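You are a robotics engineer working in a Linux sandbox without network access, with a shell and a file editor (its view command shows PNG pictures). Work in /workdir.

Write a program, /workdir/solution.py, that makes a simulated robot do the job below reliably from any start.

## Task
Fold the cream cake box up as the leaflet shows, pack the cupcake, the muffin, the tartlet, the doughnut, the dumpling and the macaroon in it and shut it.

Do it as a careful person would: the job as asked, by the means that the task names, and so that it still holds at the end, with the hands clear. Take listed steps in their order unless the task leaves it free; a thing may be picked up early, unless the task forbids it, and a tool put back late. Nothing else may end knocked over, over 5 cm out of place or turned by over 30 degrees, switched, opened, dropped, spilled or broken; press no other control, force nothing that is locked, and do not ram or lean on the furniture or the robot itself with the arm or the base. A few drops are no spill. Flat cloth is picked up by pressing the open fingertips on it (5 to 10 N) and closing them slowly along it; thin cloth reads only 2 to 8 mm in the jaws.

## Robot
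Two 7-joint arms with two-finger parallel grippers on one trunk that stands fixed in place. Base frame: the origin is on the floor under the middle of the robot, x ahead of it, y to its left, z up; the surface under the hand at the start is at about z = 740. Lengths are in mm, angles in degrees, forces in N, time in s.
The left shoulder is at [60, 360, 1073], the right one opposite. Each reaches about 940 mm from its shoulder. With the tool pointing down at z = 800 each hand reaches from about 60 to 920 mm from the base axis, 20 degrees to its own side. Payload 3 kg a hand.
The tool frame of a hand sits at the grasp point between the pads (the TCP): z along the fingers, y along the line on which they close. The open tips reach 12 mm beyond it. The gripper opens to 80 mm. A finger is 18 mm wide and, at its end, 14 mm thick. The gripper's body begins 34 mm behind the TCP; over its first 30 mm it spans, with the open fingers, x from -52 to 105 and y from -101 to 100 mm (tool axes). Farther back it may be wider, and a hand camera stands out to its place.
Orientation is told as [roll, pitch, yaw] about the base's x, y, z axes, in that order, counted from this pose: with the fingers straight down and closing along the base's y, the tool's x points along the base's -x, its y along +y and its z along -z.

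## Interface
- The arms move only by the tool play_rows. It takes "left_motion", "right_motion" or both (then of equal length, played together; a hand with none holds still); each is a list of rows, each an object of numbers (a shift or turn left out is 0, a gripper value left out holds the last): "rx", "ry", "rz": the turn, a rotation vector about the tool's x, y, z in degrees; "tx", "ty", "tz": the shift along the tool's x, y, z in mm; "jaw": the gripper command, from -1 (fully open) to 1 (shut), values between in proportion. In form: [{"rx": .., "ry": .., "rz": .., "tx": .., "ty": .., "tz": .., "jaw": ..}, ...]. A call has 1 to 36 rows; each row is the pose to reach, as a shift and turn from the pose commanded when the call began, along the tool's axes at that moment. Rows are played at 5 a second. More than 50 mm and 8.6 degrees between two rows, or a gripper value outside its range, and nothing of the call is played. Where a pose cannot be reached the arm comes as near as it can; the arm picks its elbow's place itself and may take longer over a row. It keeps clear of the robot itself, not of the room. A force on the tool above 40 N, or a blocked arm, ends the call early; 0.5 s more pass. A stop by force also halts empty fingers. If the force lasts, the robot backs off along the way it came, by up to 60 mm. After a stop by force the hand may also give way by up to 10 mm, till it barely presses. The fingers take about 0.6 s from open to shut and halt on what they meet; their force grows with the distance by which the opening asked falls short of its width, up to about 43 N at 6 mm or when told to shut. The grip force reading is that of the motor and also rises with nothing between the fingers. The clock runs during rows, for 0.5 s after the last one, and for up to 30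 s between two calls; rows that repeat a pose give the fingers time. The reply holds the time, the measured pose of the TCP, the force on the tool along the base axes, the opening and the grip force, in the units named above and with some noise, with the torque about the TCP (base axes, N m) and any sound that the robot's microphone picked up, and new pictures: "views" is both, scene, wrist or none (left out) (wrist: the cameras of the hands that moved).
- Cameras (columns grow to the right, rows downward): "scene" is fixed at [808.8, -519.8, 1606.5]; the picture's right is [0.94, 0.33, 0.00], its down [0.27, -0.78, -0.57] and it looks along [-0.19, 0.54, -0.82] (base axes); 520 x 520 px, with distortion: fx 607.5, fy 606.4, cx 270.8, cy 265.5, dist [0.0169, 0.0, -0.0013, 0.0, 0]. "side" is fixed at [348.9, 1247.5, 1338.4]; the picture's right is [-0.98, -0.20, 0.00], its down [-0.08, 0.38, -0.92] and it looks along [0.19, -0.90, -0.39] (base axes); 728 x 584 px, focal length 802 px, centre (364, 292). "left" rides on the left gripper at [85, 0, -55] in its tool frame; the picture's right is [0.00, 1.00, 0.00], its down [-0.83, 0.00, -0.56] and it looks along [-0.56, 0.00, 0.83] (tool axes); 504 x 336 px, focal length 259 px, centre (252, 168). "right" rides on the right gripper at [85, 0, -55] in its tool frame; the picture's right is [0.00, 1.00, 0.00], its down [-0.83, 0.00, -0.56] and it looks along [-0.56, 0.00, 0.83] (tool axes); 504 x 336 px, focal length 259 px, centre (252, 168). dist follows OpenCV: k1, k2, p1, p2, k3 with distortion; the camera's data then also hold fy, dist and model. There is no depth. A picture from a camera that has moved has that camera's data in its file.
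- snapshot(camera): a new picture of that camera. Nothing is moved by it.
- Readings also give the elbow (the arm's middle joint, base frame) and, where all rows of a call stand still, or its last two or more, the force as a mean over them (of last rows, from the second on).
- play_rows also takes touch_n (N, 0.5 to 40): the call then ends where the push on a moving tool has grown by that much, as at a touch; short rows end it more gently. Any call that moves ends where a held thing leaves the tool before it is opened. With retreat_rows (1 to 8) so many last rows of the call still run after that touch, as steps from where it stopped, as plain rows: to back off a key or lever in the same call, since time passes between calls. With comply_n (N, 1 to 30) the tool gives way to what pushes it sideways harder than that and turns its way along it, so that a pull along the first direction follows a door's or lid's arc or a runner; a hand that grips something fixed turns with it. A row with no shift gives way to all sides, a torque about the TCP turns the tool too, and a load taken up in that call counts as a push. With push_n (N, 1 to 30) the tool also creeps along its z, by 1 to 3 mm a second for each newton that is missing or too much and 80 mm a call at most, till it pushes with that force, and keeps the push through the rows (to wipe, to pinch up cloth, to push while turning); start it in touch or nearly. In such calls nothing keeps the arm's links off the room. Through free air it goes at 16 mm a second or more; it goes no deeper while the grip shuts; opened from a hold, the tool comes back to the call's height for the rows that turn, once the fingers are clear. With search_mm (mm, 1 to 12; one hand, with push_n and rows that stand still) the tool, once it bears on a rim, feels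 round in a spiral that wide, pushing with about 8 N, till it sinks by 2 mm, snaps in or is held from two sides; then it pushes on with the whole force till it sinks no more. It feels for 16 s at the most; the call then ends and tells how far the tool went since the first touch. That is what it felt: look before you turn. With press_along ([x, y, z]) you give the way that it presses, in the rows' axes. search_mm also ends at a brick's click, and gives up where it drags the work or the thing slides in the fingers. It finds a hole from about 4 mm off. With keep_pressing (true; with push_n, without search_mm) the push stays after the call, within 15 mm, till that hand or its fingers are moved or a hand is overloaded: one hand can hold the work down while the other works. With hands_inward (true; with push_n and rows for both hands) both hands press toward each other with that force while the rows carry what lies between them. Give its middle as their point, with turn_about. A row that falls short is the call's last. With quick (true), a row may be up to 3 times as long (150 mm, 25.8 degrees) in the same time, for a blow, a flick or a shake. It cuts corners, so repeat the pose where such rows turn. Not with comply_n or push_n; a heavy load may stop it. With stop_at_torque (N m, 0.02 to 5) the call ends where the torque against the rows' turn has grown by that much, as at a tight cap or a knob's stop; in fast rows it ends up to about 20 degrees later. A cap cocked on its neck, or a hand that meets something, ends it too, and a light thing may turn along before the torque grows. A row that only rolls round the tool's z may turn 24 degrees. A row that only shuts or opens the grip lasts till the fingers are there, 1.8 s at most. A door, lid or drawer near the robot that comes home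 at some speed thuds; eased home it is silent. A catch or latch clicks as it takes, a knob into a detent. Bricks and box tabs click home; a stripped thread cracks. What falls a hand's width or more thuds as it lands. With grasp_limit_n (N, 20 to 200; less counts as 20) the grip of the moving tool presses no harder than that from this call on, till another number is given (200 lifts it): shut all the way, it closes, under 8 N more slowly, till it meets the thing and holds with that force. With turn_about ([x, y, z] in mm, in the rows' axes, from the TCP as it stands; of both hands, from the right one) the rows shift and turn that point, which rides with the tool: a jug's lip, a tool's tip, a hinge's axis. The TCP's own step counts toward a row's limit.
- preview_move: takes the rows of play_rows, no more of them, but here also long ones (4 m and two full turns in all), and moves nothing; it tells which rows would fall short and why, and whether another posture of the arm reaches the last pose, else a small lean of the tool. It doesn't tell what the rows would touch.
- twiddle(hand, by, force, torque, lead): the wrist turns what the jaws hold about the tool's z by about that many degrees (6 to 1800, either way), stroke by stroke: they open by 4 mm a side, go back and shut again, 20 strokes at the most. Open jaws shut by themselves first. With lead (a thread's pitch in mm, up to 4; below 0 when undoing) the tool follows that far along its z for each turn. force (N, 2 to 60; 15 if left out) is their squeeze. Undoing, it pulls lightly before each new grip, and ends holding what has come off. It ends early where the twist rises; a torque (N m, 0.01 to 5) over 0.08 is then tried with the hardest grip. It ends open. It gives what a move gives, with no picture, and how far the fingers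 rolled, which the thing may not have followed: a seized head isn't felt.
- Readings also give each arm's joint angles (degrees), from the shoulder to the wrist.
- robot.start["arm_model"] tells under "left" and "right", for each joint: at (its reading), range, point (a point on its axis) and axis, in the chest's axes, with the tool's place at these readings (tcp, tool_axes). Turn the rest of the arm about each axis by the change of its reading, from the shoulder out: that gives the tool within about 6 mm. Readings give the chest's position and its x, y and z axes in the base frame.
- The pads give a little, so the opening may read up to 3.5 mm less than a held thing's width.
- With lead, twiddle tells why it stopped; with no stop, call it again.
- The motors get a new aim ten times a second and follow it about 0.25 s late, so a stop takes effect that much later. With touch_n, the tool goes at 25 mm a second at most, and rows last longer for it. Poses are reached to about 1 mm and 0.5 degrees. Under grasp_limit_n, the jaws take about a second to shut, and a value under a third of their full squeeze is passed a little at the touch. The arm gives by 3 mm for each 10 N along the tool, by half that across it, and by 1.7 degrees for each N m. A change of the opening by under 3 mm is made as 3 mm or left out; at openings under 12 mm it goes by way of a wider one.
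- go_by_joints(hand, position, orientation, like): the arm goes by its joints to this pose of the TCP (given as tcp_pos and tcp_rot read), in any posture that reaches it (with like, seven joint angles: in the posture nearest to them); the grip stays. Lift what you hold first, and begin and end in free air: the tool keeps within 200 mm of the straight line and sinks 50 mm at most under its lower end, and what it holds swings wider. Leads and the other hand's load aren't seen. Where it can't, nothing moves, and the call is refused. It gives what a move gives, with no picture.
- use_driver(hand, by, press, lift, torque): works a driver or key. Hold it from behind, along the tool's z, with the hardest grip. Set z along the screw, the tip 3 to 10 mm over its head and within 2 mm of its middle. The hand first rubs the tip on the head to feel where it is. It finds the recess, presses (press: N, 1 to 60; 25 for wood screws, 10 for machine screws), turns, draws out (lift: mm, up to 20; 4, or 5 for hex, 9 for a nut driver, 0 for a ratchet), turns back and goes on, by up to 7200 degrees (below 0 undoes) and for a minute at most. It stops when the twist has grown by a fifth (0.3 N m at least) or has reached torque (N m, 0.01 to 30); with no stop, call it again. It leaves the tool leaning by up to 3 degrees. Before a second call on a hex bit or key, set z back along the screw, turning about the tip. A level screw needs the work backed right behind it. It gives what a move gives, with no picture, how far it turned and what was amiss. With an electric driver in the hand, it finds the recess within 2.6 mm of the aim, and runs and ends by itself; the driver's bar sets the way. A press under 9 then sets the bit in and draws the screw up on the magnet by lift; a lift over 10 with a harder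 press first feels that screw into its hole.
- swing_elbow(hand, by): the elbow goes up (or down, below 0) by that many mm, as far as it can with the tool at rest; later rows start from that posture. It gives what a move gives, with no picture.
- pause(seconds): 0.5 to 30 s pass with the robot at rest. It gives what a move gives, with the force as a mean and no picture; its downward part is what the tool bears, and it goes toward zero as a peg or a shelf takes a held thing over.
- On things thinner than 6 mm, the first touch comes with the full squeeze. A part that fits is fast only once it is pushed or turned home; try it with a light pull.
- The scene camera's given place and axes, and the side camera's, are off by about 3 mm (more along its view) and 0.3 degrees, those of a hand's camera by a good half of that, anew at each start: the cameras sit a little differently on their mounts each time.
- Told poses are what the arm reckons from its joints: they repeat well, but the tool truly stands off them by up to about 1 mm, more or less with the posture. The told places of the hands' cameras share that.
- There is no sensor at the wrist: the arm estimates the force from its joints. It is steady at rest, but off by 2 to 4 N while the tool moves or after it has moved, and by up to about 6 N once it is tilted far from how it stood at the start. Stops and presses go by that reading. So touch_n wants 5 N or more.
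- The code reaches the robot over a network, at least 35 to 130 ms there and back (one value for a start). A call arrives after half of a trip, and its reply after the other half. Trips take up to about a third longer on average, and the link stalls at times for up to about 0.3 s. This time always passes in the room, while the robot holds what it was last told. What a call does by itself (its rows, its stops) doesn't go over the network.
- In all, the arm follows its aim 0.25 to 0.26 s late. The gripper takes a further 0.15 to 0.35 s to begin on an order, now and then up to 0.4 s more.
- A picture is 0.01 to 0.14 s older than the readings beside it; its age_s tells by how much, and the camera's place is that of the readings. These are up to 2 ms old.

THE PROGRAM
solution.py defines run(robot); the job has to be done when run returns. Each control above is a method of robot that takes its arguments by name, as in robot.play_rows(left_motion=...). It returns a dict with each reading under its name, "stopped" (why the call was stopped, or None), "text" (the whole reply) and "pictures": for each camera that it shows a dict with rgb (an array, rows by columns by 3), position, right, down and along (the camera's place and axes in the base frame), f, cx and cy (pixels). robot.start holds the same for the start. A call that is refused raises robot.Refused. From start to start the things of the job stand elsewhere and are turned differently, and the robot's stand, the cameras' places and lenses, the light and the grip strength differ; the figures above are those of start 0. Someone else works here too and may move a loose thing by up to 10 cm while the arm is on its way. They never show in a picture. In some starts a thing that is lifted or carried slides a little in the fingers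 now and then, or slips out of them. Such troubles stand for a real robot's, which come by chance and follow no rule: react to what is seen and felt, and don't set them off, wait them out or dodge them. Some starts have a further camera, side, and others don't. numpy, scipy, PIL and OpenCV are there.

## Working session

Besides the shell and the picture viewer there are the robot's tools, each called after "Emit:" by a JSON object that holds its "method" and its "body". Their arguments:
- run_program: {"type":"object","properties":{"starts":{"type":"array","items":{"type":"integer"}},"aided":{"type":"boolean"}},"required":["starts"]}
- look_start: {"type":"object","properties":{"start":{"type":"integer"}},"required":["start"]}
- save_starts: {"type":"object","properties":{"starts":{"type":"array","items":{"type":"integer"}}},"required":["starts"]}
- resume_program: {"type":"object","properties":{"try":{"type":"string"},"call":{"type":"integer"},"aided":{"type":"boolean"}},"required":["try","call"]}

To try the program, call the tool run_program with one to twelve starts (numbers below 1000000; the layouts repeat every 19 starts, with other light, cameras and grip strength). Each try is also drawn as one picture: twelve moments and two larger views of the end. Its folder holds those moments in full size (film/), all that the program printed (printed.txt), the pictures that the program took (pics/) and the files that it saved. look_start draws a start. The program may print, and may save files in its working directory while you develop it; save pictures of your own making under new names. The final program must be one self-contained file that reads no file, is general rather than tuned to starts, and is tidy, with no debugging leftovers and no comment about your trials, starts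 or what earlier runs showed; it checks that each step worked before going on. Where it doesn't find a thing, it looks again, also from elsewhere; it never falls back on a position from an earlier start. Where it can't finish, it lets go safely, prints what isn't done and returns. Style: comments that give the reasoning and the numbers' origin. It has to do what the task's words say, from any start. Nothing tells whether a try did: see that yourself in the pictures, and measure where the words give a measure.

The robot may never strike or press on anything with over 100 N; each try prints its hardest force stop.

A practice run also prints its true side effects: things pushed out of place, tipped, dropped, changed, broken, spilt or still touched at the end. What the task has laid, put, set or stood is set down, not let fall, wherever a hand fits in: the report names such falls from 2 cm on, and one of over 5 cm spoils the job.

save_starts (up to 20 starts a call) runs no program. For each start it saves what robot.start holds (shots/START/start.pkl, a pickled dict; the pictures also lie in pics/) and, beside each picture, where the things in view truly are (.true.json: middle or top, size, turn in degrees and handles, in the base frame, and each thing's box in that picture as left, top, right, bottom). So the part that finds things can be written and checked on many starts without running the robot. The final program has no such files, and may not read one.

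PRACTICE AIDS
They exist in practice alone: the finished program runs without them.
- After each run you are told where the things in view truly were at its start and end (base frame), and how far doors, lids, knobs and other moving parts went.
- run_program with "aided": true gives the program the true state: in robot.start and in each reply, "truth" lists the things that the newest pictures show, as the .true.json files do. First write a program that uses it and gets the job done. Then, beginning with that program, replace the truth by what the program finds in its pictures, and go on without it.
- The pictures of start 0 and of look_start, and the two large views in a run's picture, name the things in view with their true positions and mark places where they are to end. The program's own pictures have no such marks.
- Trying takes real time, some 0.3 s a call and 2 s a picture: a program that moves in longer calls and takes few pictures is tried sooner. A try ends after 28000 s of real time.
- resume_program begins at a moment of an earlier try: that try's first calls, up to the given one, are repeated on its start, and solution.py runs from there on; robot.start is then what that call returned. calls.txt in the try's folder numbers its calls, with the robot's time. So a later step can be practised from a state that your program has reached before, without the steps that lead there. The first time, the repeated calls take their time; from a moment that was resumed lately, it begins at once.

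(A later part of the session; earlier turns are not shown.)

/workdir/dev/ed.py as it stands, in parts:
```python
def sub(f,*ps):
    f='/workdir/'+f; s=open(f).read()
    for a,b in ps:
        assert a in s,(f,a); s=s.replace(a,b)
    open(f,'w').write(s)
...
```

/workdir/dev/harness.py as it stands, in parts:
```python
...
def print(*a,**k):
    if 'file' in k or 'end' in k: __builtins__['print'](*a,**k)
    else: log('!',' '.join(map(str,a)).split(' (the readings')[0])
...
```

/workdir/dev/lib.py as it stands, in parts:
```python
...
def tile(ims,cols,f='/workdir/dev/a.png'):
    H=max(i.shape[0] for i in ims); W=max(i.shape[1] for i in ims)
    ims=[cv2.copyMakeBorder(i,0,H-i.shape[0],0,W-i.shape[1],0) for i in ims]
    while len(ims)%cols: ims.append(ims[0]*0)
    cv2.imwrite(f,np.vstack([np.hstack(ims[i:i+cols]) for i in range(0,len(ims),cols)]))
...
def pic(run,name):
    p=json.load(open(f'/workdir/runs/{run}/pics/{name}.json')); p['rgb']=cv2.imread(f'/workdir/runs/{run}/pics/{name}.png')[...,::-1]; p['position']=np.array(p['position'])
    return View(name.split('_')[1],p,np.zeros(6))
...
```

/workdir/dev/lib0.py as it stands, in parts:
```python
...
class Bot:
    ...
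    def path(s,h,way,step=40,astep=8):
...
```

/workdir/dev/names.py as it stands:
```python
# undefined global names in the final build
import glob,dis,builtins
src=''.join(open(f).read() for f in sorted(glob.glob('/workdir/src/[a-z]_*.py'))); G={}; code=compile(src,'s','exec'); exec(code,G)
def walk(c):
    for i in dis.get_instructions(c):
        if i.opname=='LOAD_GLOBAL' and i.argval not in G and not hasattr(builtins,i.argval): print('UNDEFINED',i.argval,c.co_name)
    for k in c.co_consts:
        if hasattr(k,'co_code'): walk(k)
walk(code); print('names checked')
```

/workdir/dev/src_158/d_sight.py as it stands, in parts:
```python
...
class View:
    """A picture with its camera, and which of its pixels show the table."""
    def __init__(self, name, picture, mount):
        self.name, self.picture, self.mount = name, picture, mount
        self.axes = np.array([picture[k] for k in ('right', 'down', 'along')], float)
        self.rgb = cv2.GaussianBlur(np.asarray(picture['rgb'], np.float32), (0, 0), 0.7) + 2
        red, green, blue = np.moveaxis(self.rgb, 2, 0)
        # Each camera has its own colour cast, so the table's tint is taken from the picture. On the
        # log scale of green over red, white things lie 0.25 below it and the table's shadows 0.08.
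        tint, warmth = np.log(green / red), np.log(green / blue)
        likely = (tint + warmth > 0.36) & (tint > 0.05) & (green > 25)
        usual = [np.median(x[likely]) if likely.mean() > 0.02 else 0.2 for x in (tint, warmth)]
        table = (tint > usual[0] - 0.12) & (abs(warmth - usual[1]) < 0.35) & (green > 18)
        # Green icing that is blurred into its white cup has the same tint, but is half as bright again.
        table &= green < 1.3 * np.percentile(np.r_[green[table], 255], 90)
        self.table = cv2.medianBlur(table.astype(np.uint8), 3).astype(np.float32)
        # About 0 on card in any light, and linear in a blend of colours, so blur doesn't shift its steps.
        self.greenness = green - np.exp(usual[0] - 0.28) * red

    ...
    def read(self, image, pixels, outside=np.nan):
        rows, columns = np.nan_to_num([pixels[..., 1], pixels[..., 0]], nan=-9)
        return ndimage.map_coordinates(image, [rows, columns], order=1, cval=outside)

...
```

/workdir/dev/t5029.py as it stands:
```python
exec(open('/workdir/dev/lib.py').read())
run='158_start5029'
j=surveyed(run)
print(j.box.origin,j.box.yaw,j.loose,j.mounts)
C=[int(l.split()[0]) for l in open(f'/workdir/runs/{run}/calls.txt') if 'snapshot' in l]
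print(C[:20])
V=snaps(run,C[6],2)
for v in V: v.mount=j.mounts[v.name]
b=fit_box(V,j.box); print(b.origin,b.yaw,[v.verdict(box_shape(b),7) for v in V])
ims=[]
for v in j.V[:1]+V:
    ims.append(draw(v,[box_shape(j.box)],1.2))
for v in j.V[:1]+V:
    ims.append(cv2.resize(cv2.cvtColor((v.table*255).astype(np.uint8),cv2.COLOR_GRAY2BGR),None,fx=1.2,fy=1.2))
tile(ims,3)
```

```bash
cd /workdir && cat src/c_arm.py
```

```text
# ---------------------------------------------------------------------------- hands and arms
TIP = 12.0             # the fingertips' end along the tool's z
HALF_FINGER = 8.75     # half a finger's width
FINGER = 14.0          # a fingertip's thickness
# The hand as boxes (x, y and z from-to in tool axes): body, plug, camera with its arm, wrist.
BODY = [(-31, 31, -45, 45, -105, -34), (-26, 26, -80, 80, -105, -34), (-20, 20, -102, 102, -110, -34),
        (-52, -28, -22, 22, -77, -42), (72, 110, -16, 16, -80, -47), (30, 75, -7, 7, -95, -65),
        (-44, 44, -44, 44, -230, -105), (-45, 0, 40, 80, -150, -105), (-12, 12, -84, -44, -126, -105)]
# The whole arm as spheres: on the hand (x, y, z, radius), on the forearm, which bulges to one
# side (back from the wrist, sideways, radius), and two at the elbow.
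HAND_BALLS = np.array([(0, y, -72, 42) for y in (-72, -25, 25, 72)] + [(90, 0, -63, 28), (0, -45, -10, 28), (0, 45, -10, 28)]
                      + [(0, 0, z, 47) for z in (-140, -175, -210, -245)])
FOREARM_BALLS = np.array([(0, -9, 52), (0, 35, 52), (0, 82, 50), (50, 95, 34), (95, 88, 32), (140, 80, 32),
                          (180, 50, 44), (220, 0, 56), (275, 0, 56), (330, 0, 56)])
RADII = np.r_[HAND_BALLS[:, 3], FOREARM_BALLS[:, 2], 62, 62]


def hand_boxes(opening, fingers=True):
    """Middles and half sizes of the boxes that make up a hand."""
    boxes = list(BODY)
    for a, b, top, end in ((0, FINGER, -7, TIP), (5, 22, -21, -7), (11, 26, -41, -21)) if fingers else ():
        a, b = a + opening / 2, b + opening / 2
        boxes += [(-9, 9, a, b, top, end), (-9, 9, -b, -a, top, end)]
    boxes = np.array(boxes, float).reshape(-1, 3, 2)
    return boxes.mean(2), np.diff(boxes)[..., 0] / 2


@lru_cache(None)
def hand_skin(opening):
    points = []
    for middle, half in zip(*hand_boxes(opening)):
        grid = np.stack(np.meshgrid(*[np.linspace(-1, 1, int(h / 9) + 2) for h in half]), -1).reshape(-1, 3)
        points.append(middle + grid[(abs(grid) == 1).any(1)] * half)
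    return np.vstack(points)


def hand_points(pose):
    return hand_skin(round(pose.w)) @ pose.R.T + pose.p


def hand_gap(pose, points, fingers=True):
    """Least distance from a hand to some points; 60 stands for anything more."""
    local = (points - pose.p) @ pose.R
    local = local[(abs(local - [30, 0, -110]) < [142, 162, 182]).all(1)]
    if not len(local):
        return 60.0
    middle, half = hand_boxes(pose.w, fingers)
    d = abs(local[:, None] - middle) - half
    return min(60.0, (np.linalg.norm(np.maximum(d, 0), axis=2) + np.minimum(d.max(2), 0)).min())


def lean_and_yaw(R):
    """An orientation as a yaw followed by a lean (a level rotation vector)."""
    axis = np.array([R[1, 2], -R[0, 2], 0])
    lean = unit(axis) * np.arctan2(np.linalg.norm(axis), -R[2, 2])
    return lean, bearing((R[1, 1] - R[0, 0], -R[1, 0] - R[0, 1]))


class Arm:
    """One arm's kinematics after robot.start['arm_model'], for many poses at once."""

    def __init__(self, start, hand):
        model = start['arm_model'][hand]
        axes, origin = np.array(start['chest axes']).T, np.array(start['chest position'])
        self.at, self.range = np.radians(model['at']), np.radians(model['range'])
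        self.points = np.array(model['point']) @ axes.T + origin
        self.axes = np.array([unit(axes @ a) for a in model['axis']])
        self.tool = Pose(axes @ model['tcp'] + origin, axes @ np.array(model['tool_axes']).T, 80)
        self.shoulder = self.points[0]

    def forward(self, q):
        R, t = np.tile(np.eye(3), (len(q), 1, 1)), np.zeros((len(q), 3))
        points, axes = [], []
        for i, (point, axis) in enumerate(zip(self.points, self.axes)):
            points.append(R @ point + t)
            axes.append(R @ axis)
            R = R @ Rotation.from_rotvec(np.outer(q[:, i] - self.at[i], axis)).as_matrix()
            t = points[-1] - R @ point
        return R @ self.tool.p + t, R @ self.tool.R, np.stack(points, 1), np.stack(axes, 1)

    def easy_yaw(self, p):
        """The yaw at which the last joint stands in the middle of its range."""
        return bearing(p - self.shoulder) + np.sign(self.axes[6, 2]) * np.degrees(self.range[6].mean())

    def twist(self, pose):
        return wrap(lean_and_yaw(pose.R)[1] - self.easy_yaw(pose.p))

    def yaw(self, pose):
        """A pose's yaw, counted the way round that the last joint can go."""
        return self.easy_yaw(pose.p) + self.twist(pose)

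    def carried(self, pose, p):
        """The pose taken to another place without turning the last joint."""
        return Pose(p, turn(UP, bearing(p - self.shoulder) - bearing(pose.p - self.shoulder)) @ pose.R, pose.w)

    def solve(self, poses, joints):
        """For each pose: whether it is in reach with 4 degrees to spare, and the arm's spheres there."""
        p, R = np.array([pose.p for pose in poses]), np.array([pose.R for pose in poses])
        q = np.tile(np.radians(joints), (len(p), 1))
        tcp, tool, _, _ = self.forward(q[:1])
        now = Pose(tcp[0], tool[0], 0)
        swing = np.radians(bearing((p - self.shoulder).T) - bearing(now.p - self.shoulder))
        q[:, 0] += np.sign(self.axes[0, 2]) * swing
        q[:, 6] += np.sign(self.axes[6, 2]) * (np.radians(np.array([self.yaw(x) for x in poses]) - self.yaw(now)) - swing)
        low, high = (self.range + np.radians([4, -4])).T
        low[3] = np.radians(36)            # the arm is stretched out at 27 degrees
        free = np.ones_like(q)             # a joint at its limit leaves the work to the others
        for _ in range(30):
            tcp, tool, points, axes = self.forward(q)
            error = np.c_[(p - tcp) / 300, Rotation.from_matrix(R @ tool.transpose(0, 2, 1)).as_rotvec()]
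            size = np.linalg.norm(error, axis=1)
            J = np.concatenate([np.cross(axes, tcp[:, None] - points) / 300, axes], 2) * free[..., None]
            error *= np.minimum(1, 0.3 / (size + 1e-9))[:, None]
            step = J @ np.linalg.solve(J.transpose(0, 2, 1) @ J + 2e-3 * np.eye(6), error[..., None])
            q = np.clip(q + free * step[..., 0], low, high)
            free = np.where((q > low) & (q < high), 1, 0.15)
        wrist, elbow = points[:, 5], points[:, 3]
        back = axes[:, 4] * np.sign((axes[:, 4] * (elbow - wrist)).sum(1))[:, None]
        spheres = ([tcp + tool @ ball[:3] for ball in HAND_BALLS]
                   + [wrist + a * back - b * axes[:, 5] for a, b, _ in FOREARM_BALLS]
                   + [elbow + k * axes[:, 3] for k in (-50, 50)])
        return size < 0.003, np.stack(spheres, 1)

    def give(self, p, force):
        """How far past its true place the tool must be aimed to exert this force (mm per N, as felt)."""
        R = turn(UP, bearing(p - self.shoulder))
        return R @ np.array([[0.3, 0, 0.17], [0, 0.55, 0], [0.17, 0, 0.5]]) @ R.T @ force


def arm_gap(a, b):
    """Least distance between two arms' spheres; leading axes are kept."""
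    d = np.linalg.norm(a[..., :, None, :] - b[..., None, :, :], axis=-1)
    d[..., :9, :9] = np.inf                # hand against hand is left to the finer boxes
    return (d - RADII[:, None] - RADII).min((-1, -2))


def told(base, poses):
    """Poses as the robot wants them: shifts and turns from a base pose, in its axes."""
    rows, last = [], np.zeros(3)
    for pose in poses:
        spin = Rotation.from_matrix(base.R.T @ pose.R).as_rotvec(degrees=True)
        last = min((spin, spin - 360 * unit(spin)), key=lambda r: np.linalg.norm(r - last))
        values = np.r_[(pose.p - base.p) @ base.R, last, np.clip(1 - pose.w / 40, -1, 1)]
        rows.append(dict(zip(('tx', 'ty', 'tz', 'rx', 'ry', 'rz', 'jaw'), values.tolist())))
    return rows


class Motion:
    """Plays poses given in the base frame and keeps track of what is commanded."""

    def __init__(self, robot):
        self.robot = robot
        self.reply = robot.start
        self.clicks = 0
        self.arms = {hand: Arm(robot.start, hand) for hand in HANDS}
        self.aim = {hand: self.pose(hand) for hand in HANDS}

    def pose(self, hand):
        R = Rotation.from_euler('xyz', self.reply[hand + '_tcp_rot'], degrees=True).as_matrix() @ DOWNWARD
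        return Pose(np.array(self.reply[hand + '_tcp_pos'], float), R, self.reply[hand + '_grip_width'])

    def force(self, hand):
        return np.array(self.reply[hand + '_wrist_force'], float)

    def solve(self, hand, poses):
        return self.arms[hand].solve(poses, self.reply[hand + '_joint angles'])

    def rows(self, hand, way, step=45, start=None, degrees=7):
        """Cuts a way into rows of at most so many mm and degrees."""
        arm, rows, a = self.arms[hand], [], start or self.aim[hand]
        for b in way:
            leans = np.array([lean_and_yaw(x.R)[0] for x in (a, b)])
            yaws = np.array([arm.yaw(a), arm.yaw(b)])
            angle = np.hypot(np.degrees(np.linalg.norm(leans[1] - leans[0])), yaws[1] - yaws[0])
            n = int(np.ceil(max(np.linalg.norm(b.p - a.p) / step, angle / degrees, 1) - 1e-6))
            for k in np.arange(1, n + 1) / n:
                mix = np.array([1 - k, k])
                R = Rotation.from_rotvec(mix @ leans).as_matrix() @ turn(UP, mix @ yaws) @ DOWNWARD
                rows.append(Pose(a.p + k * (b.p - a.p), R, b.w))
            a = b
        return rows

    def braked(self, hand, rows):
        """Adds rows so that the fingertips slow down to 10 mm/s as they near the table: a blow grows with speed."""
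        eased = [self.aim[hand]]
        for pose in rows:
            while True:
                high, low = (hand_points(x)[:, 2].min() - TABLE for x in (eased[-1], pose))
                parts = (high - low) / max(2.05, (high - 6) / 2.5)
                if parts <= 1:
                    break
                eased.append(Pose(eased[-1].p + (pose.p - eased[-1].p) / (parts + 0.05), pose.R, pose.w))
            eased.append(pose)
        return eased[1:]

    def play(self, ways, step=45, **options):
        """Takes one hand or both along their ways. A stop, or a row that falls short, is a setback."""
        rows = {hand: self.braked(hand, self.rows(hand, way, step)) for hand, way in ways.items()}
        count, first = max(map(len, rows.values())), 0
        rows = {hand: poses + [poses[-1]] * (count - len(poses)) for hand, poses in rows.items()}
        while first < count:
            motion = {hand + '_motion': told(self.aim[hand], poses[first:first + 36]) for hand, poses in rows.items()}
            try:
                reply = self.robot.play_rows(**motion, **options)
            except self.robot.Refused as refusal:
                raise Setback(str(refusal)) from refusal
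            ended = re.search(r'stopped in row (\d+)', reply['text'])
            first = min(count, first + (max(1, int(ended[1])) if ended else 36))
            self.aim.update({hand: poses[first - 1] for hand, poses in rows.items()})
            self.take(reply, rows)

    def rehearse(self, legs):
        """Asks the robot whether its arms could make these moves, one after the other."""
        states = [dict(self.aim)]
        for hand, way in legs:
            states += [{**states[-1], hand: pose} for pose in self.rows(hand, way, 500, states[-1][hand], 80)]
        motion = {hand + '_motion': told(self.aim[hand], [state[hand] for state in states[1:37]]) for hand, _ in legs}
        try:
            return 'short' not in self.robot.preview_move(**motion)['text']
        except self.robot.Refused:
            return False

    def reckon_anew(self, hand):
        """An unloaded hand stands within about a millimetre and half a degree of what is commanded."""
        aim, pose = self.aim[hand], self.pose(hand)
        if np.linalg.norm(pose.p - aim.p) > 1.7 or abs(pose.R - aim.R).max() > 0.015:
            self.aim[hand] = pose._replace(w=aim.w)

    def take(self, reply, moved=()):
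        self.reply = reply
        self.clicks += reply['text'].count('click')
        trouble = reply['stopped'] or ('a pose was out of reach' if 'out of reach' in reply['text'] else '')
        if trouble:
            # The robot now holds the poses that it got to; an overload also lets the other hand go slack.
            for hand in HANDS:
                if hand in moved or np.linalg.norm(self.force(hand)) < 14:
                    self.reckon_anew(hand)
            # A light grip is often taken for a lost one; the pictures tell whether it is.
            if 'left the tool' not in trouble:
                raise Setback(trouble)

    def move(self, hand, way, step=45, **options):
        self.play({hand: way}, step, **options)

    def wait(self, seconds):
        self.take(self.robot.pause(seconds=seconds))
```

```bash
cd /workdir && cat dev/ed.py dev/final.sh && python3 - <<'E'
import sys; sys.path.insert(0,'dev')
from ed import sub
sub('src/d_sight.py',("""(green > 18)
""","""(green > 18)
        # Burnt-out white has lost that cast, so in a warm picture it would pass for green.
        table &= red < 235
"""))
E
cat > dev/tclip.py <<'E'
exec(open('/workdir/dev/lib.py').read())
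import os, importlib.util
from multiprocessing import Pool
sp=importlib.util.spec_from_file_location('old','/workdir/dev/solution_158.py'); old=importlib.util.module_from_spec(sp); sp.loader.exec_module(old)
def one(d):
    run=os.path.basename(d); out=[]
    for f in sorted(glob.glob(d+'/pics/*.png'))[::2]:
        n=os.path.basename(f)[:-4]
        if 'side' in n: continue
        v=pic(run,n); o=old.View(v.name,v.picture,v.mount)
        out.append((int((v.table!=o.table).sum()),n))
    out.sort(reverse=True); return run,len(out),sum(x>50 for x,_ in out),out[:3]
with Pool(6) as p:
    for r in p.imap(one,sorted(glob.glob('/workdir/runs/15[38]_start*')+glob.glob('/workdir/runs/145_start*'))): print(*r)
E
python3 dev/tclip.py; python3 dev/t5029.py
```

```text
def sub(f,*ps):
    f='/workdir/'+f; s=open(f).read()
    for a,b in ps:
        assert a in s,(f,a); s=s.replace(a,b)
    open(f,'w').write(s)
def cut(f,a,b,new):
    f='/workdir/'+f; s=open(f).read(); i=s.index(a); j=s.index(b,i) if b else len(s); open(f,'w').write(s[:i]+new+s[j:])
#!/bin/bash
cd /workdir && cat src/[a-z]_*.py > solution.py && python3 -m py_compile solution.py && wc -l solution.py
145_start405 104 4 [(642, '719_right'), (188, '928_right'), (59, '729_right')]
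145_start410 102 0 [(0, '843_left'), (0, '838_right'), (0, '836_scene')]
145_start413 120 0 [(0, '992_scene'), (0, '988_scene'), (0, '981_left')]
145_start414 97 0 [(0, '802_left'), (0, '797_right'), (0, '795_scene')]
145_start422 121 0 [(0, '999_left'), (0, '990_right'), (0, '988_scene')]
145_start423 97 0 [(0, '858_left'), (0, '853_right'), (0, '851_scene')]
145_start425 104 0 [(0, '852_scene'), (0, '847_left'), (0, '828_right')]
145_start440 99 0 [(0, '829_scene'), (0, '824_left'), (0, '805_right')]
145_start453 103 0 [(29, '687_right'), (29, '050_right'), (6, '483_right')]
145_start454 102 0 [(0, '998_right'), (0, '994_right'), (0, '987_right')]
145_start455 111 0 [(33, '868_right'), (32, '331_right'), (22, '036_right')]
145_start458 99 0 [(0, '879_scene'), (0, '874_left'), (0, '854_right')]
153_start5016 102 0 [(0, '999_right'), (0, '997_scene'), (0, '985_scene')]
153_start5017 115 0 [(0, '989_right'), (0, '983_right'), (0, '981_scene')]
153_start5018 108 0 [(0, '918_left'), (0, '913_right'), (0, '911_scene')]
153_start5019 105 0 [(0, '849_scene'), (0, '844_left'), (0, '825_right')]
153_start5020 110 0 [(0, '958_scene'), (0, '953_left'), (0, '934_right')]
153_start5021 108 0 [(0, '894_left'), (0, '889_right'), (0, '887_scene')]
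153_start5022 102 0 [(0, '853_left'), (0, '848_right'), (0, '846_scene')]
153_start5023 107 0 [(1, '812_right'), (0, '876_left'), (0, '871_right')]
153_start5024 117 0 [(0, '993_left'), (0, '988_right'), (0, '986_scene')]
153_start5025 121 0 [(0, '994_right'), (0, '992_scene'), (0, '984_right')]
153_start5026 107 0 [(0, '995_right'), (0, '993_scene'), (0, '979_left')]
153_start5027 118 0 [(0, '943_scene'), (0, '938_left'), (0, '919_right')]
158_start5028 107 0 [(0, '990_left'), (0, '985_right'), (0, '983_scene')]
158_start5029 173 22 [(16513, '447_scene'), (14512, '524_scene'), (13359, '738_scene')]
158_start5030 102 0 [(0, '923_left'), (0, '918_right'), (0, '916_scene')]
158_start5031 99 0 [(37, '707_right'), (0, '874_scene'), (0, '869_left')]
158_start5032 94 0 [(0, '785_scene'), (0, '780_left'), (0, '761_right')]
158_start5033 103 0 [(0, '997_right'), (0, '990_right'), (0, '988_scene')]
158_start5034 99 0 [(0, '818_scene'), (0, '813_left'), (0, '794_right')]
158_start5035 102 0 [(0, '911_left'), (0, '906_right'), (0, '904_scene')]
158_start5036 104 0 [(0, '974_scene'), (0, '969_left'), (0, '950_right')]
158_start5037 102 0 [(0, '961_left'), (0, '956_right'), (0, '954_scene')]
158_start5038 104 0 [(0, '883_scene'), (0, '878_left'), (0, '859_right')]
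158_start5039 102 0 [(0, '915_left'), (0, '910_right'), (0, '908_scene')]
[542.1 264.2 740. ] 19.581734195069316 [array([630.,  -8.]), array([482.,  44.]), array([ 670., -116.]), array([ 754., -136.]), array([762.,  52.]), array([ 562., -160.])] {'scene': array([-1.7,  1.1,  6.9, -0.1, -0. ,  0. ]), 'left': array([-1. ,  0.1, -1. ,  0.3, -0.1,  0. ]), 'right': array([-1.8, -1.6,  5.8,  0.1,  0.2,  0.1])}
[5, 6, 7, 12, 13, 14, 19, 20, 25, 26, 27, 32, 33, 40, 41, 42, 47, 48, 53, 54]
[541.4 264.4 740. ] 19.627301631106086 [array([132.9,   0. ]), array([191.8,   0. ])]
```

View /workdir/dev/a.png

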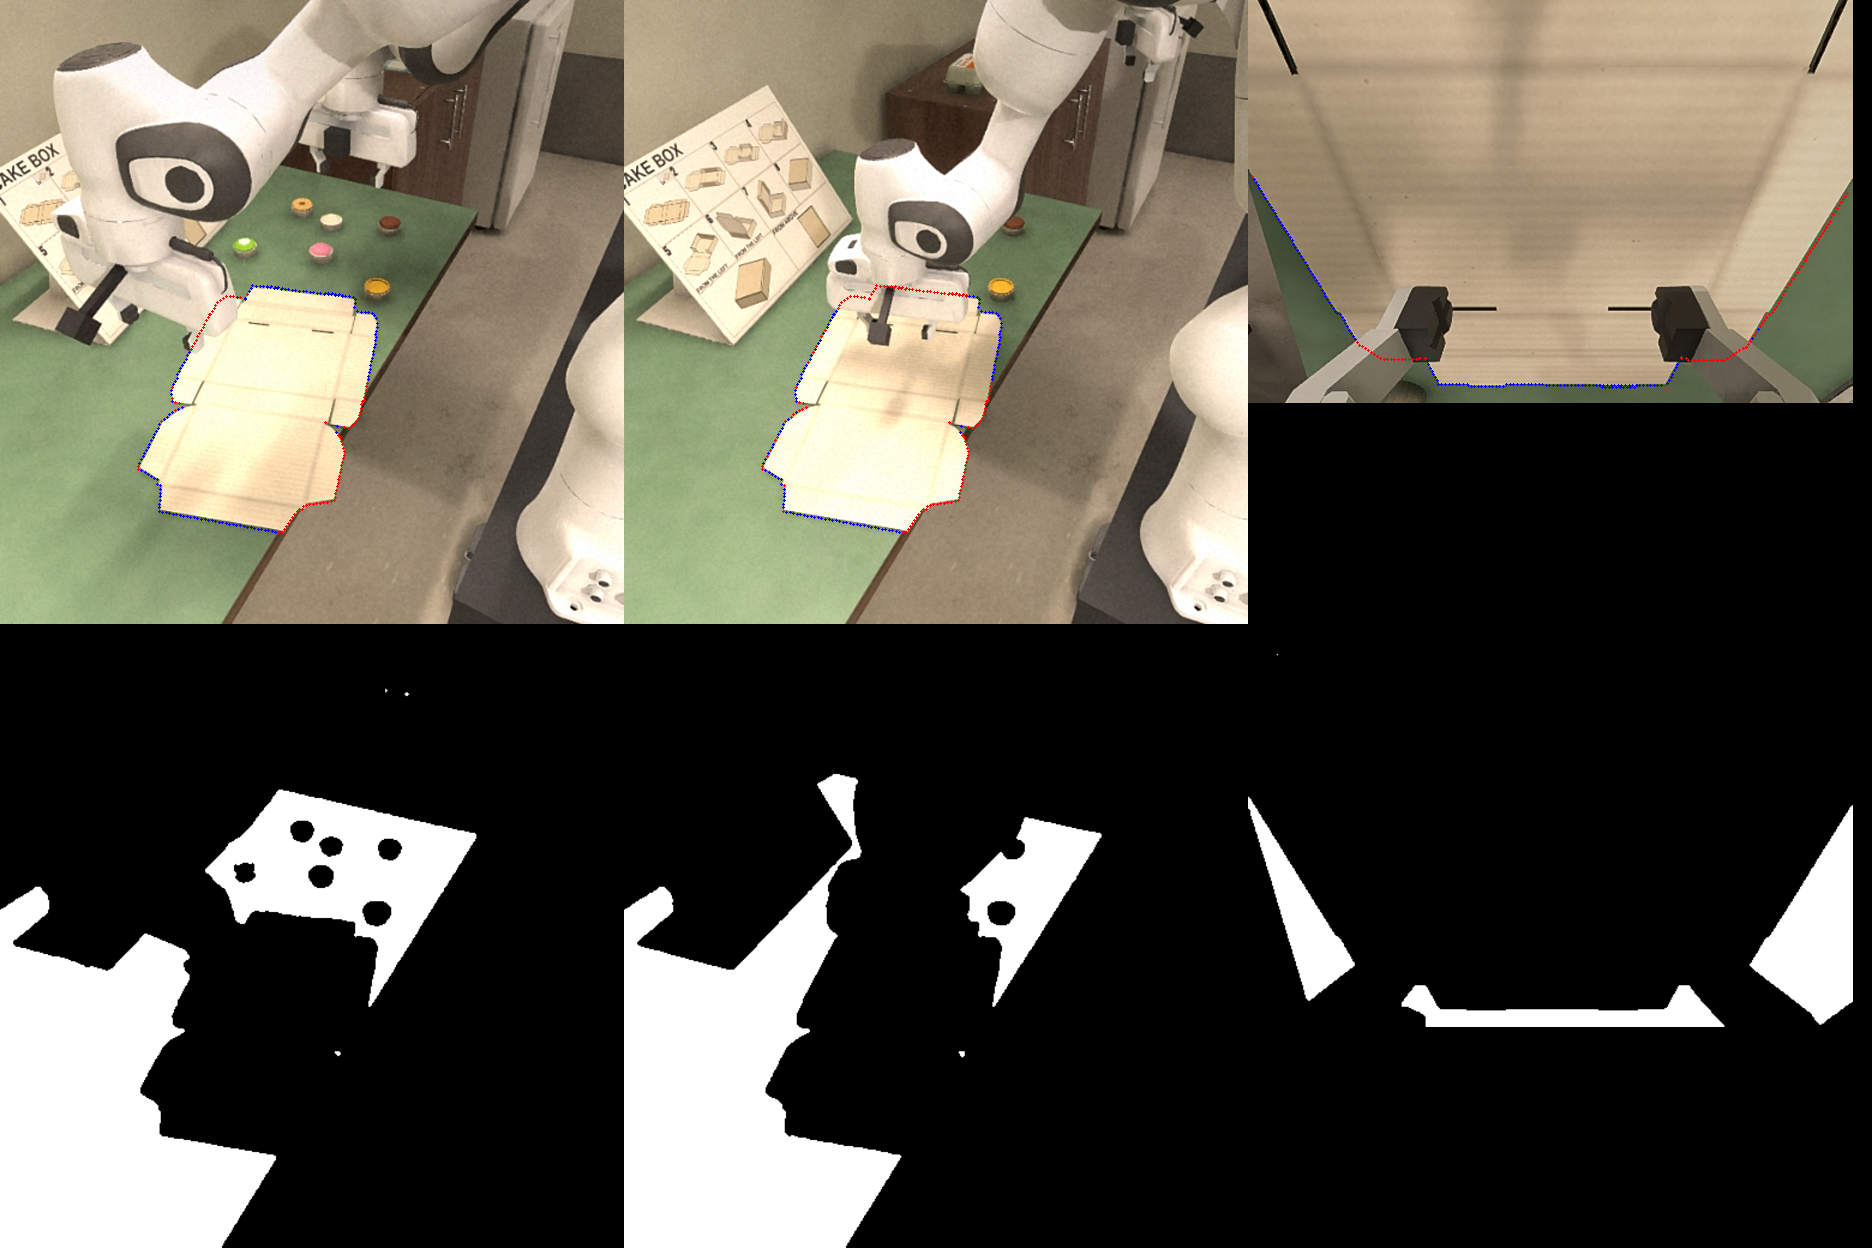

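```bash
cd /workdir && cat > dev/t405.py <<'E'
exec(open('/workdir/dev/lib.py').read())
import importlib.util
sp=importlib.util.spec_from_file_location('old','/workdir/dev/solution_158.py'); old=importlib.util.module_from_spec(sp); sp.loader.exec_module(old)
ims=[]
for run,n in (('145_start405','719_right'),('145_start405','928_right')):
    v=pic(run,n); o=old.View(v.name,v.picture,v.mount)
    ims+=[np.ascontiguousarray(v.picture['rgb'][...,::-1]),(np.dstack([v.table,v.table,o.table])*255).astype(np.uint8)]
tile(ims,2)
E
python3 dev/t405.py
```

```text
(no output)
```

View /workdir/dev/a.png

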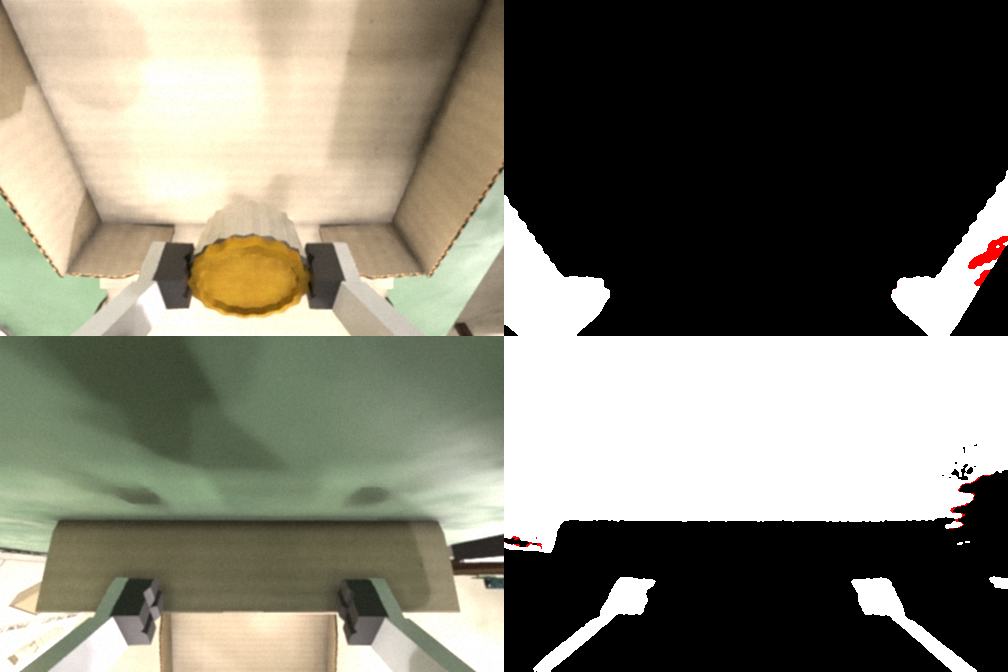

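View /workdir/runs/158_start5029/film.png

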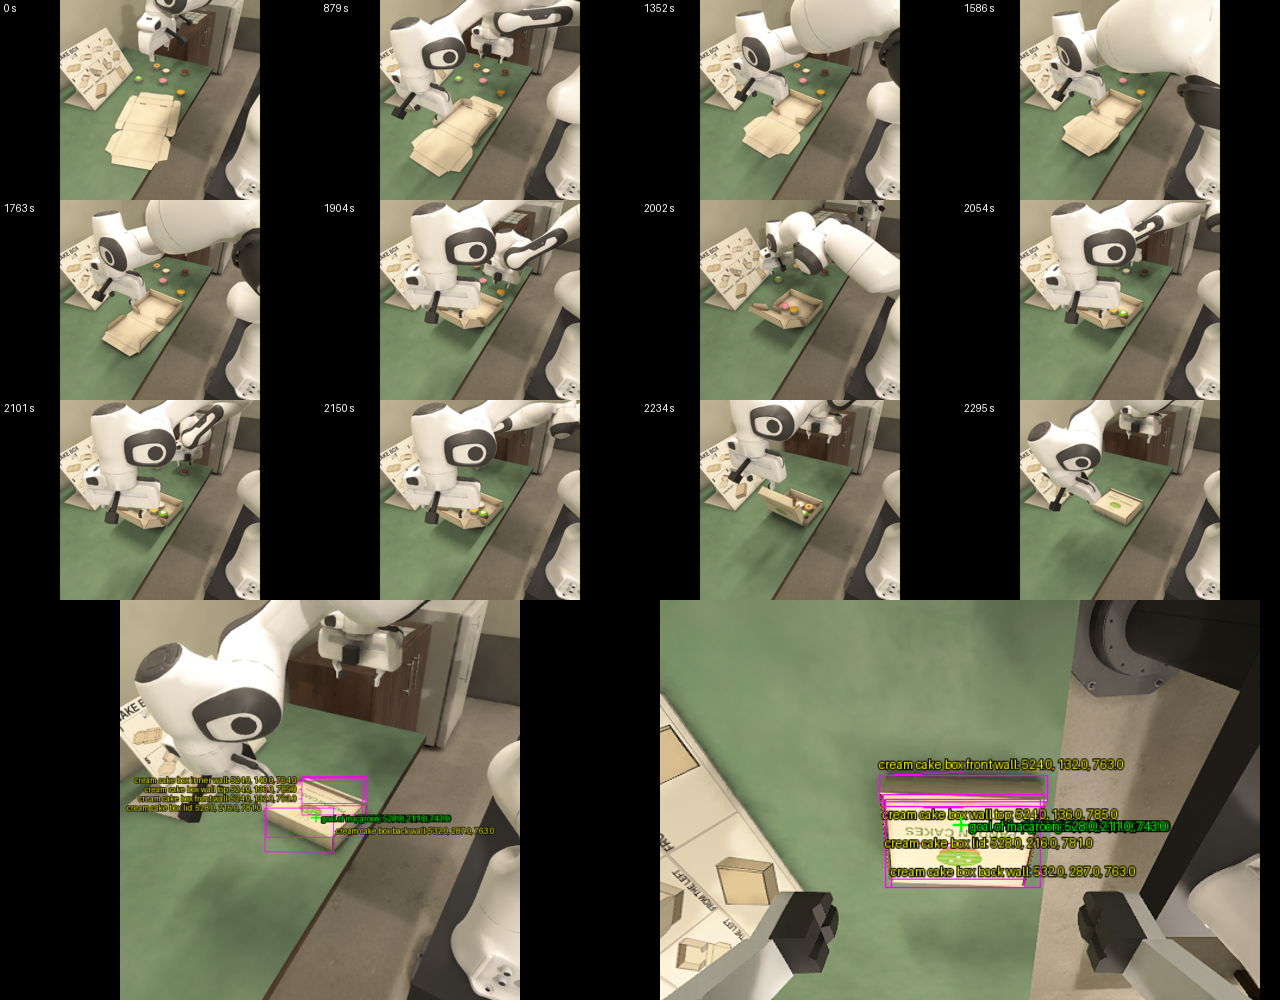

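```bash
cd /workdir && dev/final.sh && python3 dev/names.py; diff dev/solution_158.py solution.py
```

```text
1857 solution.py
names checked
460a461,462
>         # Burnt-out white has lost that cast, so in a warm picture it would pass for green.
>         table &= red < 235
```

Emit:
{"method": "run_program", "body": {"starts": [5040,5041,5042,5043,5044,5045,5046,5047,5048,5049,5050,5051]}}

```text
start 5040: the simulator could not run this start; take another

start 5041: the simulator could not run this start; take another

start 5042: the simulator could not run this start; take another

start 5043: the simulator could not run this start; take another

start 5044: the simulator could not run this start; take another

start 5045: the simulator could not run this start; take another

start 5046: the simulator could not run this start; take another

start 5047: the simulator could not run this start; take another

start 5048: the simulator could not run this start; take another

start 5049: the simulator could not run this start; take another

start 5050: the simulator could not run this start; take another

start 5051: the simulator could not run this start; take another
```

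```bash
cd /workdir; df -h /workdir /tmp; du -sh runs; free -g; ls -d runs/159* runs/16* 2>/dev/null; ls runs/159* 2>/dev/null | head; ps -u $UID -o pid,etime,rss,cmd | head
```

```text
Filesystem      Size  Used Avail Use% Mounted on
/dev/vda        252G   16G   66G  20% /
/dev/vda        252G   16G   66G  20% /
14G	runs
               total        used        free      shared  buff/cache   available
Mem:               3           0           3           0           0           3
Swap:              0           0           0
  PID     ELAPSED   RSS CMD
  727  1-01:14:46  5200 bash /dev/fd/3
23194       00:00  3376 bash /dev/fd/3
23195       00:00  2952 bash /dev/fd/3
23204       00:00  3936 ps -u 1000 -o pid,etime,rss,cmd
23205       00:00  3196 head
```

Emit:
{"method": "run_program", "body": {"starts": [5052,5053,5054,5055,5056,5057,5058,5059,5060,5061,5062,5063]}}

```text
start 5052: the program ran to its end; ended at 1472 s after 1004 calls; force stops 0; side effects: none; picture: runs/160_start5052/film.png
truly, at the start (base frame, mm): cream cake box middle [511.0, 198.0, 741.0], turned -24.0 degrees; cupcake middle [442.0, -11.0, 754.0], turned 152.0 degrees; cream cake box inside top [511.0, 200.0, 743.0], turned -24.0 degrees; muffin middle [583.0, -163.0, 755.0], turned 16.0 degrees; tartlet middle [620.0, -23.0, 752.0], turned -39.0 degrees; doughnut middle [417.0, -118.0, 754.0], turned -134.0 degrees; dumpling middle [597.0, -240.0, 755.0], turned 65.0 degrees; macaroon middle [729.0, -95.0, 755.0], turned 49.0 degrees; cream cake box front wall middle [471.0, 108.0, 741.0], turned to -0.0 degrees (shut 90.0, open 0.0); cream cake box wall top middle [461.0, 86.0, 741.0], turned to -0.0 degrees (shut 90.0, open 0.0); cream cake box inner wall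 middle [451.0, 63.0, 741.0], turned to 0.0 degrees (shut 90.0, open 0.0); cream cake box left side middle [400.0, 247.0, 741.0], turned to 0.0 degrees (shut 90.0, open 0.0); cream cake box back wall middle [550.0, 288.0, 741.0], turned to -0.0 degrees (shut 90.0, open 0.0); cream cake box right side middle [621.0, 150.0, 741.0], turned to 0.0 degrees (shut 90.0, open 0.0); cream cake box left front ear middle [360.0, 155.0, 741.0], turned to -0.0 degrees (shut 90.0, open 0.0); cream cake box right front ear middle [581.0, 58.0, 741.0], turned to -0.0 degrees (shut 90.0, open 0.0)
truly, at the end (base frame, mm): cream cake box middle [540.0, 212.0, 741.0], turned -8.0 degrees; cupcake middle [543.0, 247.0, 757.0], turned 152.0 degrees; cream cake box inside top [540.0, 214.0, 743.0], turned -8.0 degrees; muffin middle [588.0, 184.0, 758.0], turned 16.0 degrees; tartlet middle [595.0, 235.0, 755.0], turned -40.0 degrees; doughnut middle [488.0, 252.0, 757.0], turned -134.0 degrees; dumpling middle [489.0, 200.0, 758.0], turned 65.0 degrees; macaroon middle [537.0, 194.0, 758.0], turned 50.0 degrees; cream cake box back wall middle [551.0, 289.0, 763.0], turned to 87.7 degrees (shut 90.0, open 0.0); cream cake box left back ear middle [476.0, 296.0, 763.0], turned to 89.4 degrees (shut 90.0, open 0.0); cream cake box right back ear middle [624.0, 275.0, 763.0], turned to 89.4 degrees (shut 90.0, open 0.0); cream cake box wall top middle [530.0, 140.0, 785.0], turned to 81.8 degrees (shut 90.0, open 0.0); cream cake box lid middle [541.0, 219.0, 782.0], turned to 94.3 degrees (shut 90.0, open 0.0); cream cake box front wall middle [529.0, 136.0, 763.0], turned to 89.4 degrees (shut 90.0, open 0.0); cream cake box inner wall middle [530.0, 143.0, 764.0], turned to 97.2 degrees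 (shut 90.0, open 0.0); cream cake box right front ear middle [601.0, 130.0, 763.0], turned to 89.5 degrees (shut 90.0, open 0.0)
truly, parts that move: cream cake box front wall turns from 90 (shut) to 0 (open) degrees: -0 at the start, -0.1 to 90.6 on the way, 89.4 at the end; cream cake box wall top turns from 90 (shut) to 0 (open) degrees: -0 at the start, -0 to 98.6 on the way, 81.8 at the end; cream cake box inner wall turns from 90 (shut) to 0 (open) degrees: 0 at the start, -1.4 to 108.4 on the way, 97.2 at the end; cream cake box left side turns from 90 (shut) to 0 (open) degrees: 0 at the start, 0 to 152.6 on the way, 89.5 at the end; cream cake box back wall turns from 90 (shut) to 0 (open) degrees: -0 at the start, -0.1 to 90.6 on the way, 87.7 at the end; cream cake box right side turns from 90 (shut) to 0 (open) degrees: 0 at the start, 0 to 149.5 on the way, 89.5 at the end; cream cake box left front ear turns from 90 (shut) to 0 (open) degrees: -0 at the start, -52.2 to 129.3 on the way, 89.5 at the end; cream cake box right front ear turns from 90 (shut) to 0 (open) degrees: -0 at the start, -40.1 to 127.3 on the way, 89.5 at the end
Setback: the hands found no room at the left back ear
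The box is folded, packed and shut.

start 5053: the program ran to its end; ended at 1452 s after 872 calls; force stops 0; side effects: none; picture: runs/160_start5053/film.png
truly, at the start (base frame, mm): cream cake box middle [466.0, 209.0, 741.0], turned -11.0 degrees; cupcake middle [643.0, 1.0, 754.0], turned 47.0 degrees; cream cake box inside top [466.0, 210.0, 743.0], turned -11.0 degrees; muffin middle [426.0, -54.0, 755.0], turned 103.0 degrees; tartlet middle [548.0, -19.0, 752.0], turned 108.0 degrees; doughnut middle [443.0, -215.0, 754.0], turned -63.0 degrees; dumpling middle [632.0, -198.0, 755.0], turned 158.0 degrees; macaroon middle [546.0, -210.0, 755.0], turned -178.0 degrees; cream cake box right side middle [584.0, 186.0, 741.0], turned to 0.0 degrees (shut 90.0, open 0.0); cream cake box back wall middle [484.0, 305.0, 741.0], turned to -0.0 degrees (shut 90.0, open 0.0); cream cake box right back ear middle [602.0, 282.0, 741.0], turned to 0.0 degrees (shut 90.0, open 0.0); cream cake box front wall middle [447.0, 112.0, 741.0], turned to -0.0 degrees (shut 90.0, open 0.0); cream cake box right front ear middle [565.0, 87.0, 741.0], turned to -0.0 degrees (shut 90.0, open 0.0); cream cake box wall top middle [442.0, 88.0, 741.0], turned to -0.0 degrees (shut 90.0, open 0.0); cream cake box left side middle [347.0, 232.0, 741.0], turned to 0.0 degrees (shut 90.0, open 0.0); cream cake box inner wall middle [438.0, 64.0, 741.0], turned to 0.0 degrees (shut 90.0, open 0.0)
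truly, at the end (base frame, mm): cream cake box middle [483.0, 234.0, 741.0], turned -4.0 degrees; cupcake middle [542.0, 262.0, 757.0], turned 46.0 degrees; cream cake box inside top [483.0, 235.0, 743.0], turned -4.0 degrees; muffin middle [431.0, 270.0, 758.0], turned 103.0 degrees; tartlet middle [486.0, 266.0, 755.0], turned 108.0 degrees; doughnut middle [482.0, 213.0, 757.0], turned -64.0 degrees; dumpling middle [432.0, 217.0, 758.0], turned 157.0 degrees; macaroon middle [540.0, 210.0, 758.0], turned -179.0 degrees; cream cake box back wall middle [489.0, 311.0, 763.0], turned to 87.5 degrees (shut 90.0, open 0.0); cream cake box left back ear middle [414.0, 313.0, 763.0], turned to 89.3 degrees (shut 90.0, open 0.0); cream cake box right back ear middle [564.0, 301.0, 763.0], turned to 89.3 degrees (shut 90.0, open 0.0); cream cake box wall top middle [478.0, 160.0, 785.0], turned to 83.2 degrees (shut 90.0, open 0.0); cream cake box lid middle [484.0, 240.0, 783.0], turned to 93.8 degrees (shut 90.0, open 0.0); cream cake box front wall middle [477.0, 157.0, 763.0], turned to 89.3 degrees (shut 90.0, open 0.0); cream cake box inner wall middle [478.0, 164.0, 764.0], turned to 95.8 degrees (shut 90.0, open 0.0); cream cake box lid flap middle [478.0, 168.0, 764.0], turned to 85.8 degrees (shut 90.0, open 0.0)
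truly, parts that move: cream cake box right side turns from 90 (shut) to 0 (open) degrees: 0 at the start, 0 to 151 on the way, 89.3 at the end; cream cake box back wall turns from 90 (shut) to 0 (open) degrees: -0 at the start, -0.1 to 90.6 on the way, 87.5 at the end; cream cake box right back ear turns from 90 (shut) to 0 (open) degrees: 0 at the start, -45.9 to 140.7 on the way, 89.3 at the end; cream cake box front wall turns from 90 (shut) to 0 (open) degrees: -0 at the start, -0.1 to 90.6 on the way, 89.3 at the end; cream cake box right front ear turns from 90 (shut) to 0 (open) degrees: -0 at the start, -45.9 to 127.4 on the way, 89.5 at the end; cream cake box wall top turns from 90 (shut) to 0 (open) degrees: -0 at the start, -0 to 98.7 on the way, 83.2 at the end; cream cake box left side turns from 90 (shut) to 0 (open) degrees: 0 at the start, -0.1 to 153.9 on the way, 89.3 at the end; cream cake box inner wall turns from 90 (shut) to 0 (open) degrees: 0 at the start, -1.4 to 104.1 on the way, 95.8 at the end
Looking again: the arms were in a tangle
The box is folded, packed and shut.

start 5054: the program ran to its end; ended at 1484 s after 959 calls; force stops 0; side effects: none; picture: runs/160_start5054/film.png
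truly, at the start (base frame, mm): cream cake box middle [572.0, 117.0, 741.0], turned 1.0 degrees; cupcake middle [590.0, -228.0, 754.0], turned -3.0 degrees; cream cake box inside top [572.0, 119.0, 743.0], turned 1.0 degrees; muffin middle [719.0, -254.0, 755.0], turned -153.0 degrees; tartlet middle [611.0, -96.0, 752.0], turned 5.0 degrees; doughnut middle [448.0, -168.0, 754.0], turned 89.0 degrees; dumpling middle [528.0, -154.0, 755.0], turned -11.0 degrees; macaroon middle [733.0, -76.0, 755.0], turned 81.0 degrees; cream cake box right side middle [693.0, 119.0, 741.0], turned to 0.0 degrees (shut 90.0, open 0.0); cream cake box right back ear middle [691.0, 217.0, 741.0], turned to 0.0 degrees (shut 90.0, open 0.0); cream cake box back wall middle [570.0, 215.0, 741.0], turned to -0.0 degrees (shut 90.0, open 0.0); cream cake box right front ear middle [695.0, 19.0, 741.0], turned to -0.0 degrees (shut 90.0, open 0.0); cream cake box front wall middle [574.0, 19.0, 741.0], turned to -0.0 degrees (shut 90.0, open 0.0); cream cake box right lid wing middle [679.0, 313.0, 741.0], turned to 0.0 degrees (shut 90.0, open 0.0); cream cake box wall top middle [575.0, -6.0, 741.0], turned to -0.0 degrees (shut 90.0, open 0.0); cream cake box lid middle [569.0, 308.0, 741.0], turned to 0.0 degrees (shut 90.0, open 0.0)
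truly, at the end (base frame, mm): cream cake box middle [550.0, 143.0, 741.0], turned -3.0 degrees; cupcake middle [598.0, 121.0, 757.0], turned -3.0 degrees; cream cake box inside top [550.0, 145.0, 743.0], turned -3.0 degrees; muffin middle [496.0, 124.0, 758.0], turned -153.0 degrees; tartlet middle [549.0, 176.0, 755.0], turned 5.0 degrees; doughnut middle [546.0, 122.0, 757.0], turned 89.0 degrees; dumpling middle [495.0, 179.0, 758.0], turned -11.0 degrees; macaroon middle [604.0, 174.0, 758.0], turned 80.0 degrees; cream cake box back wall middle [554.0, 221.0, 763.0], turned to 87.6 degrees (shut 90.0, open 0.0); cream cake box left back ear middle [479.0, 220.0, 763.0], turned to 89.3 degrees (shut 90.0, open 0.0); cream cake box right back ear middle [628.0, 213.0, 763.0], turned to 89.3 degrees (shut 90.0, open 0.0); cream cake box wall top middle [546.0, 70.0, 785.0], turned to 82.7 degrees (shut 90.0, open 0.0); cream cake box lid middle [550.0, 150.0, 782.0], turned to 94.2 degrees (shut 90.0, open 0.0); cream cake box front wall middle [546.0, 67.0, 763.0], turned to 89.4 degrees (shut 90.0, open 0.0); cream cake box inner wall middle [547.0, 74.0, 764.0], turned to 96.3 degrees (shut 90.0, open 0.0); cream cake box lid flap middle [547.0, 78.0, 763.0], turned to 85.5 degrees (shut 90.0, open 0.0)
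truly, parts that move: cream cake box right side turns from 90 (shut) to 0 (open) degrees: 0 at the start, 0 to 147.6 on the way, 89.4 at the end; cream cake box right back ear turns from 90 (shut) to 0 (open) degrees: 0 at the start, -13.5 to 137.2 on the way, 89.3 at the end; cream cake box back wall turns from 90 (shut) to 0 (open) degrees: -0 at the start, -0.1 to 90.6 on the way, 87.6 at the end; cream cake box right front ear turns from 90 (shut) to 0 (open) degrees: -0 at the start, -32 to 129.3 on the way, 89.5 at the end; cream cake box front wall turns from 90 (shut) to 0 (open) degrees: -0 at the start, -0 to 90.5 on the way, 89.4 at the end; cream cake box right lid wing turns from 90 (shut) to 0 (open) degrees: 0 at the start, 0 to 157.4 on the way, 88.5 at the end; cream cake box wall top turns from 90 (shut) to 0 (open) degrees: -0 at the start, -0 to 98.4 on the way, 82.7 at the end; cream cake box lid turns from 90 (shut) to 0 (open) degrees: 0 at the start, -2.2 to 94.2 on the way, 94.2 at the end
Setback: the pastry is not in the fingers
The box is folded, packed and shut.

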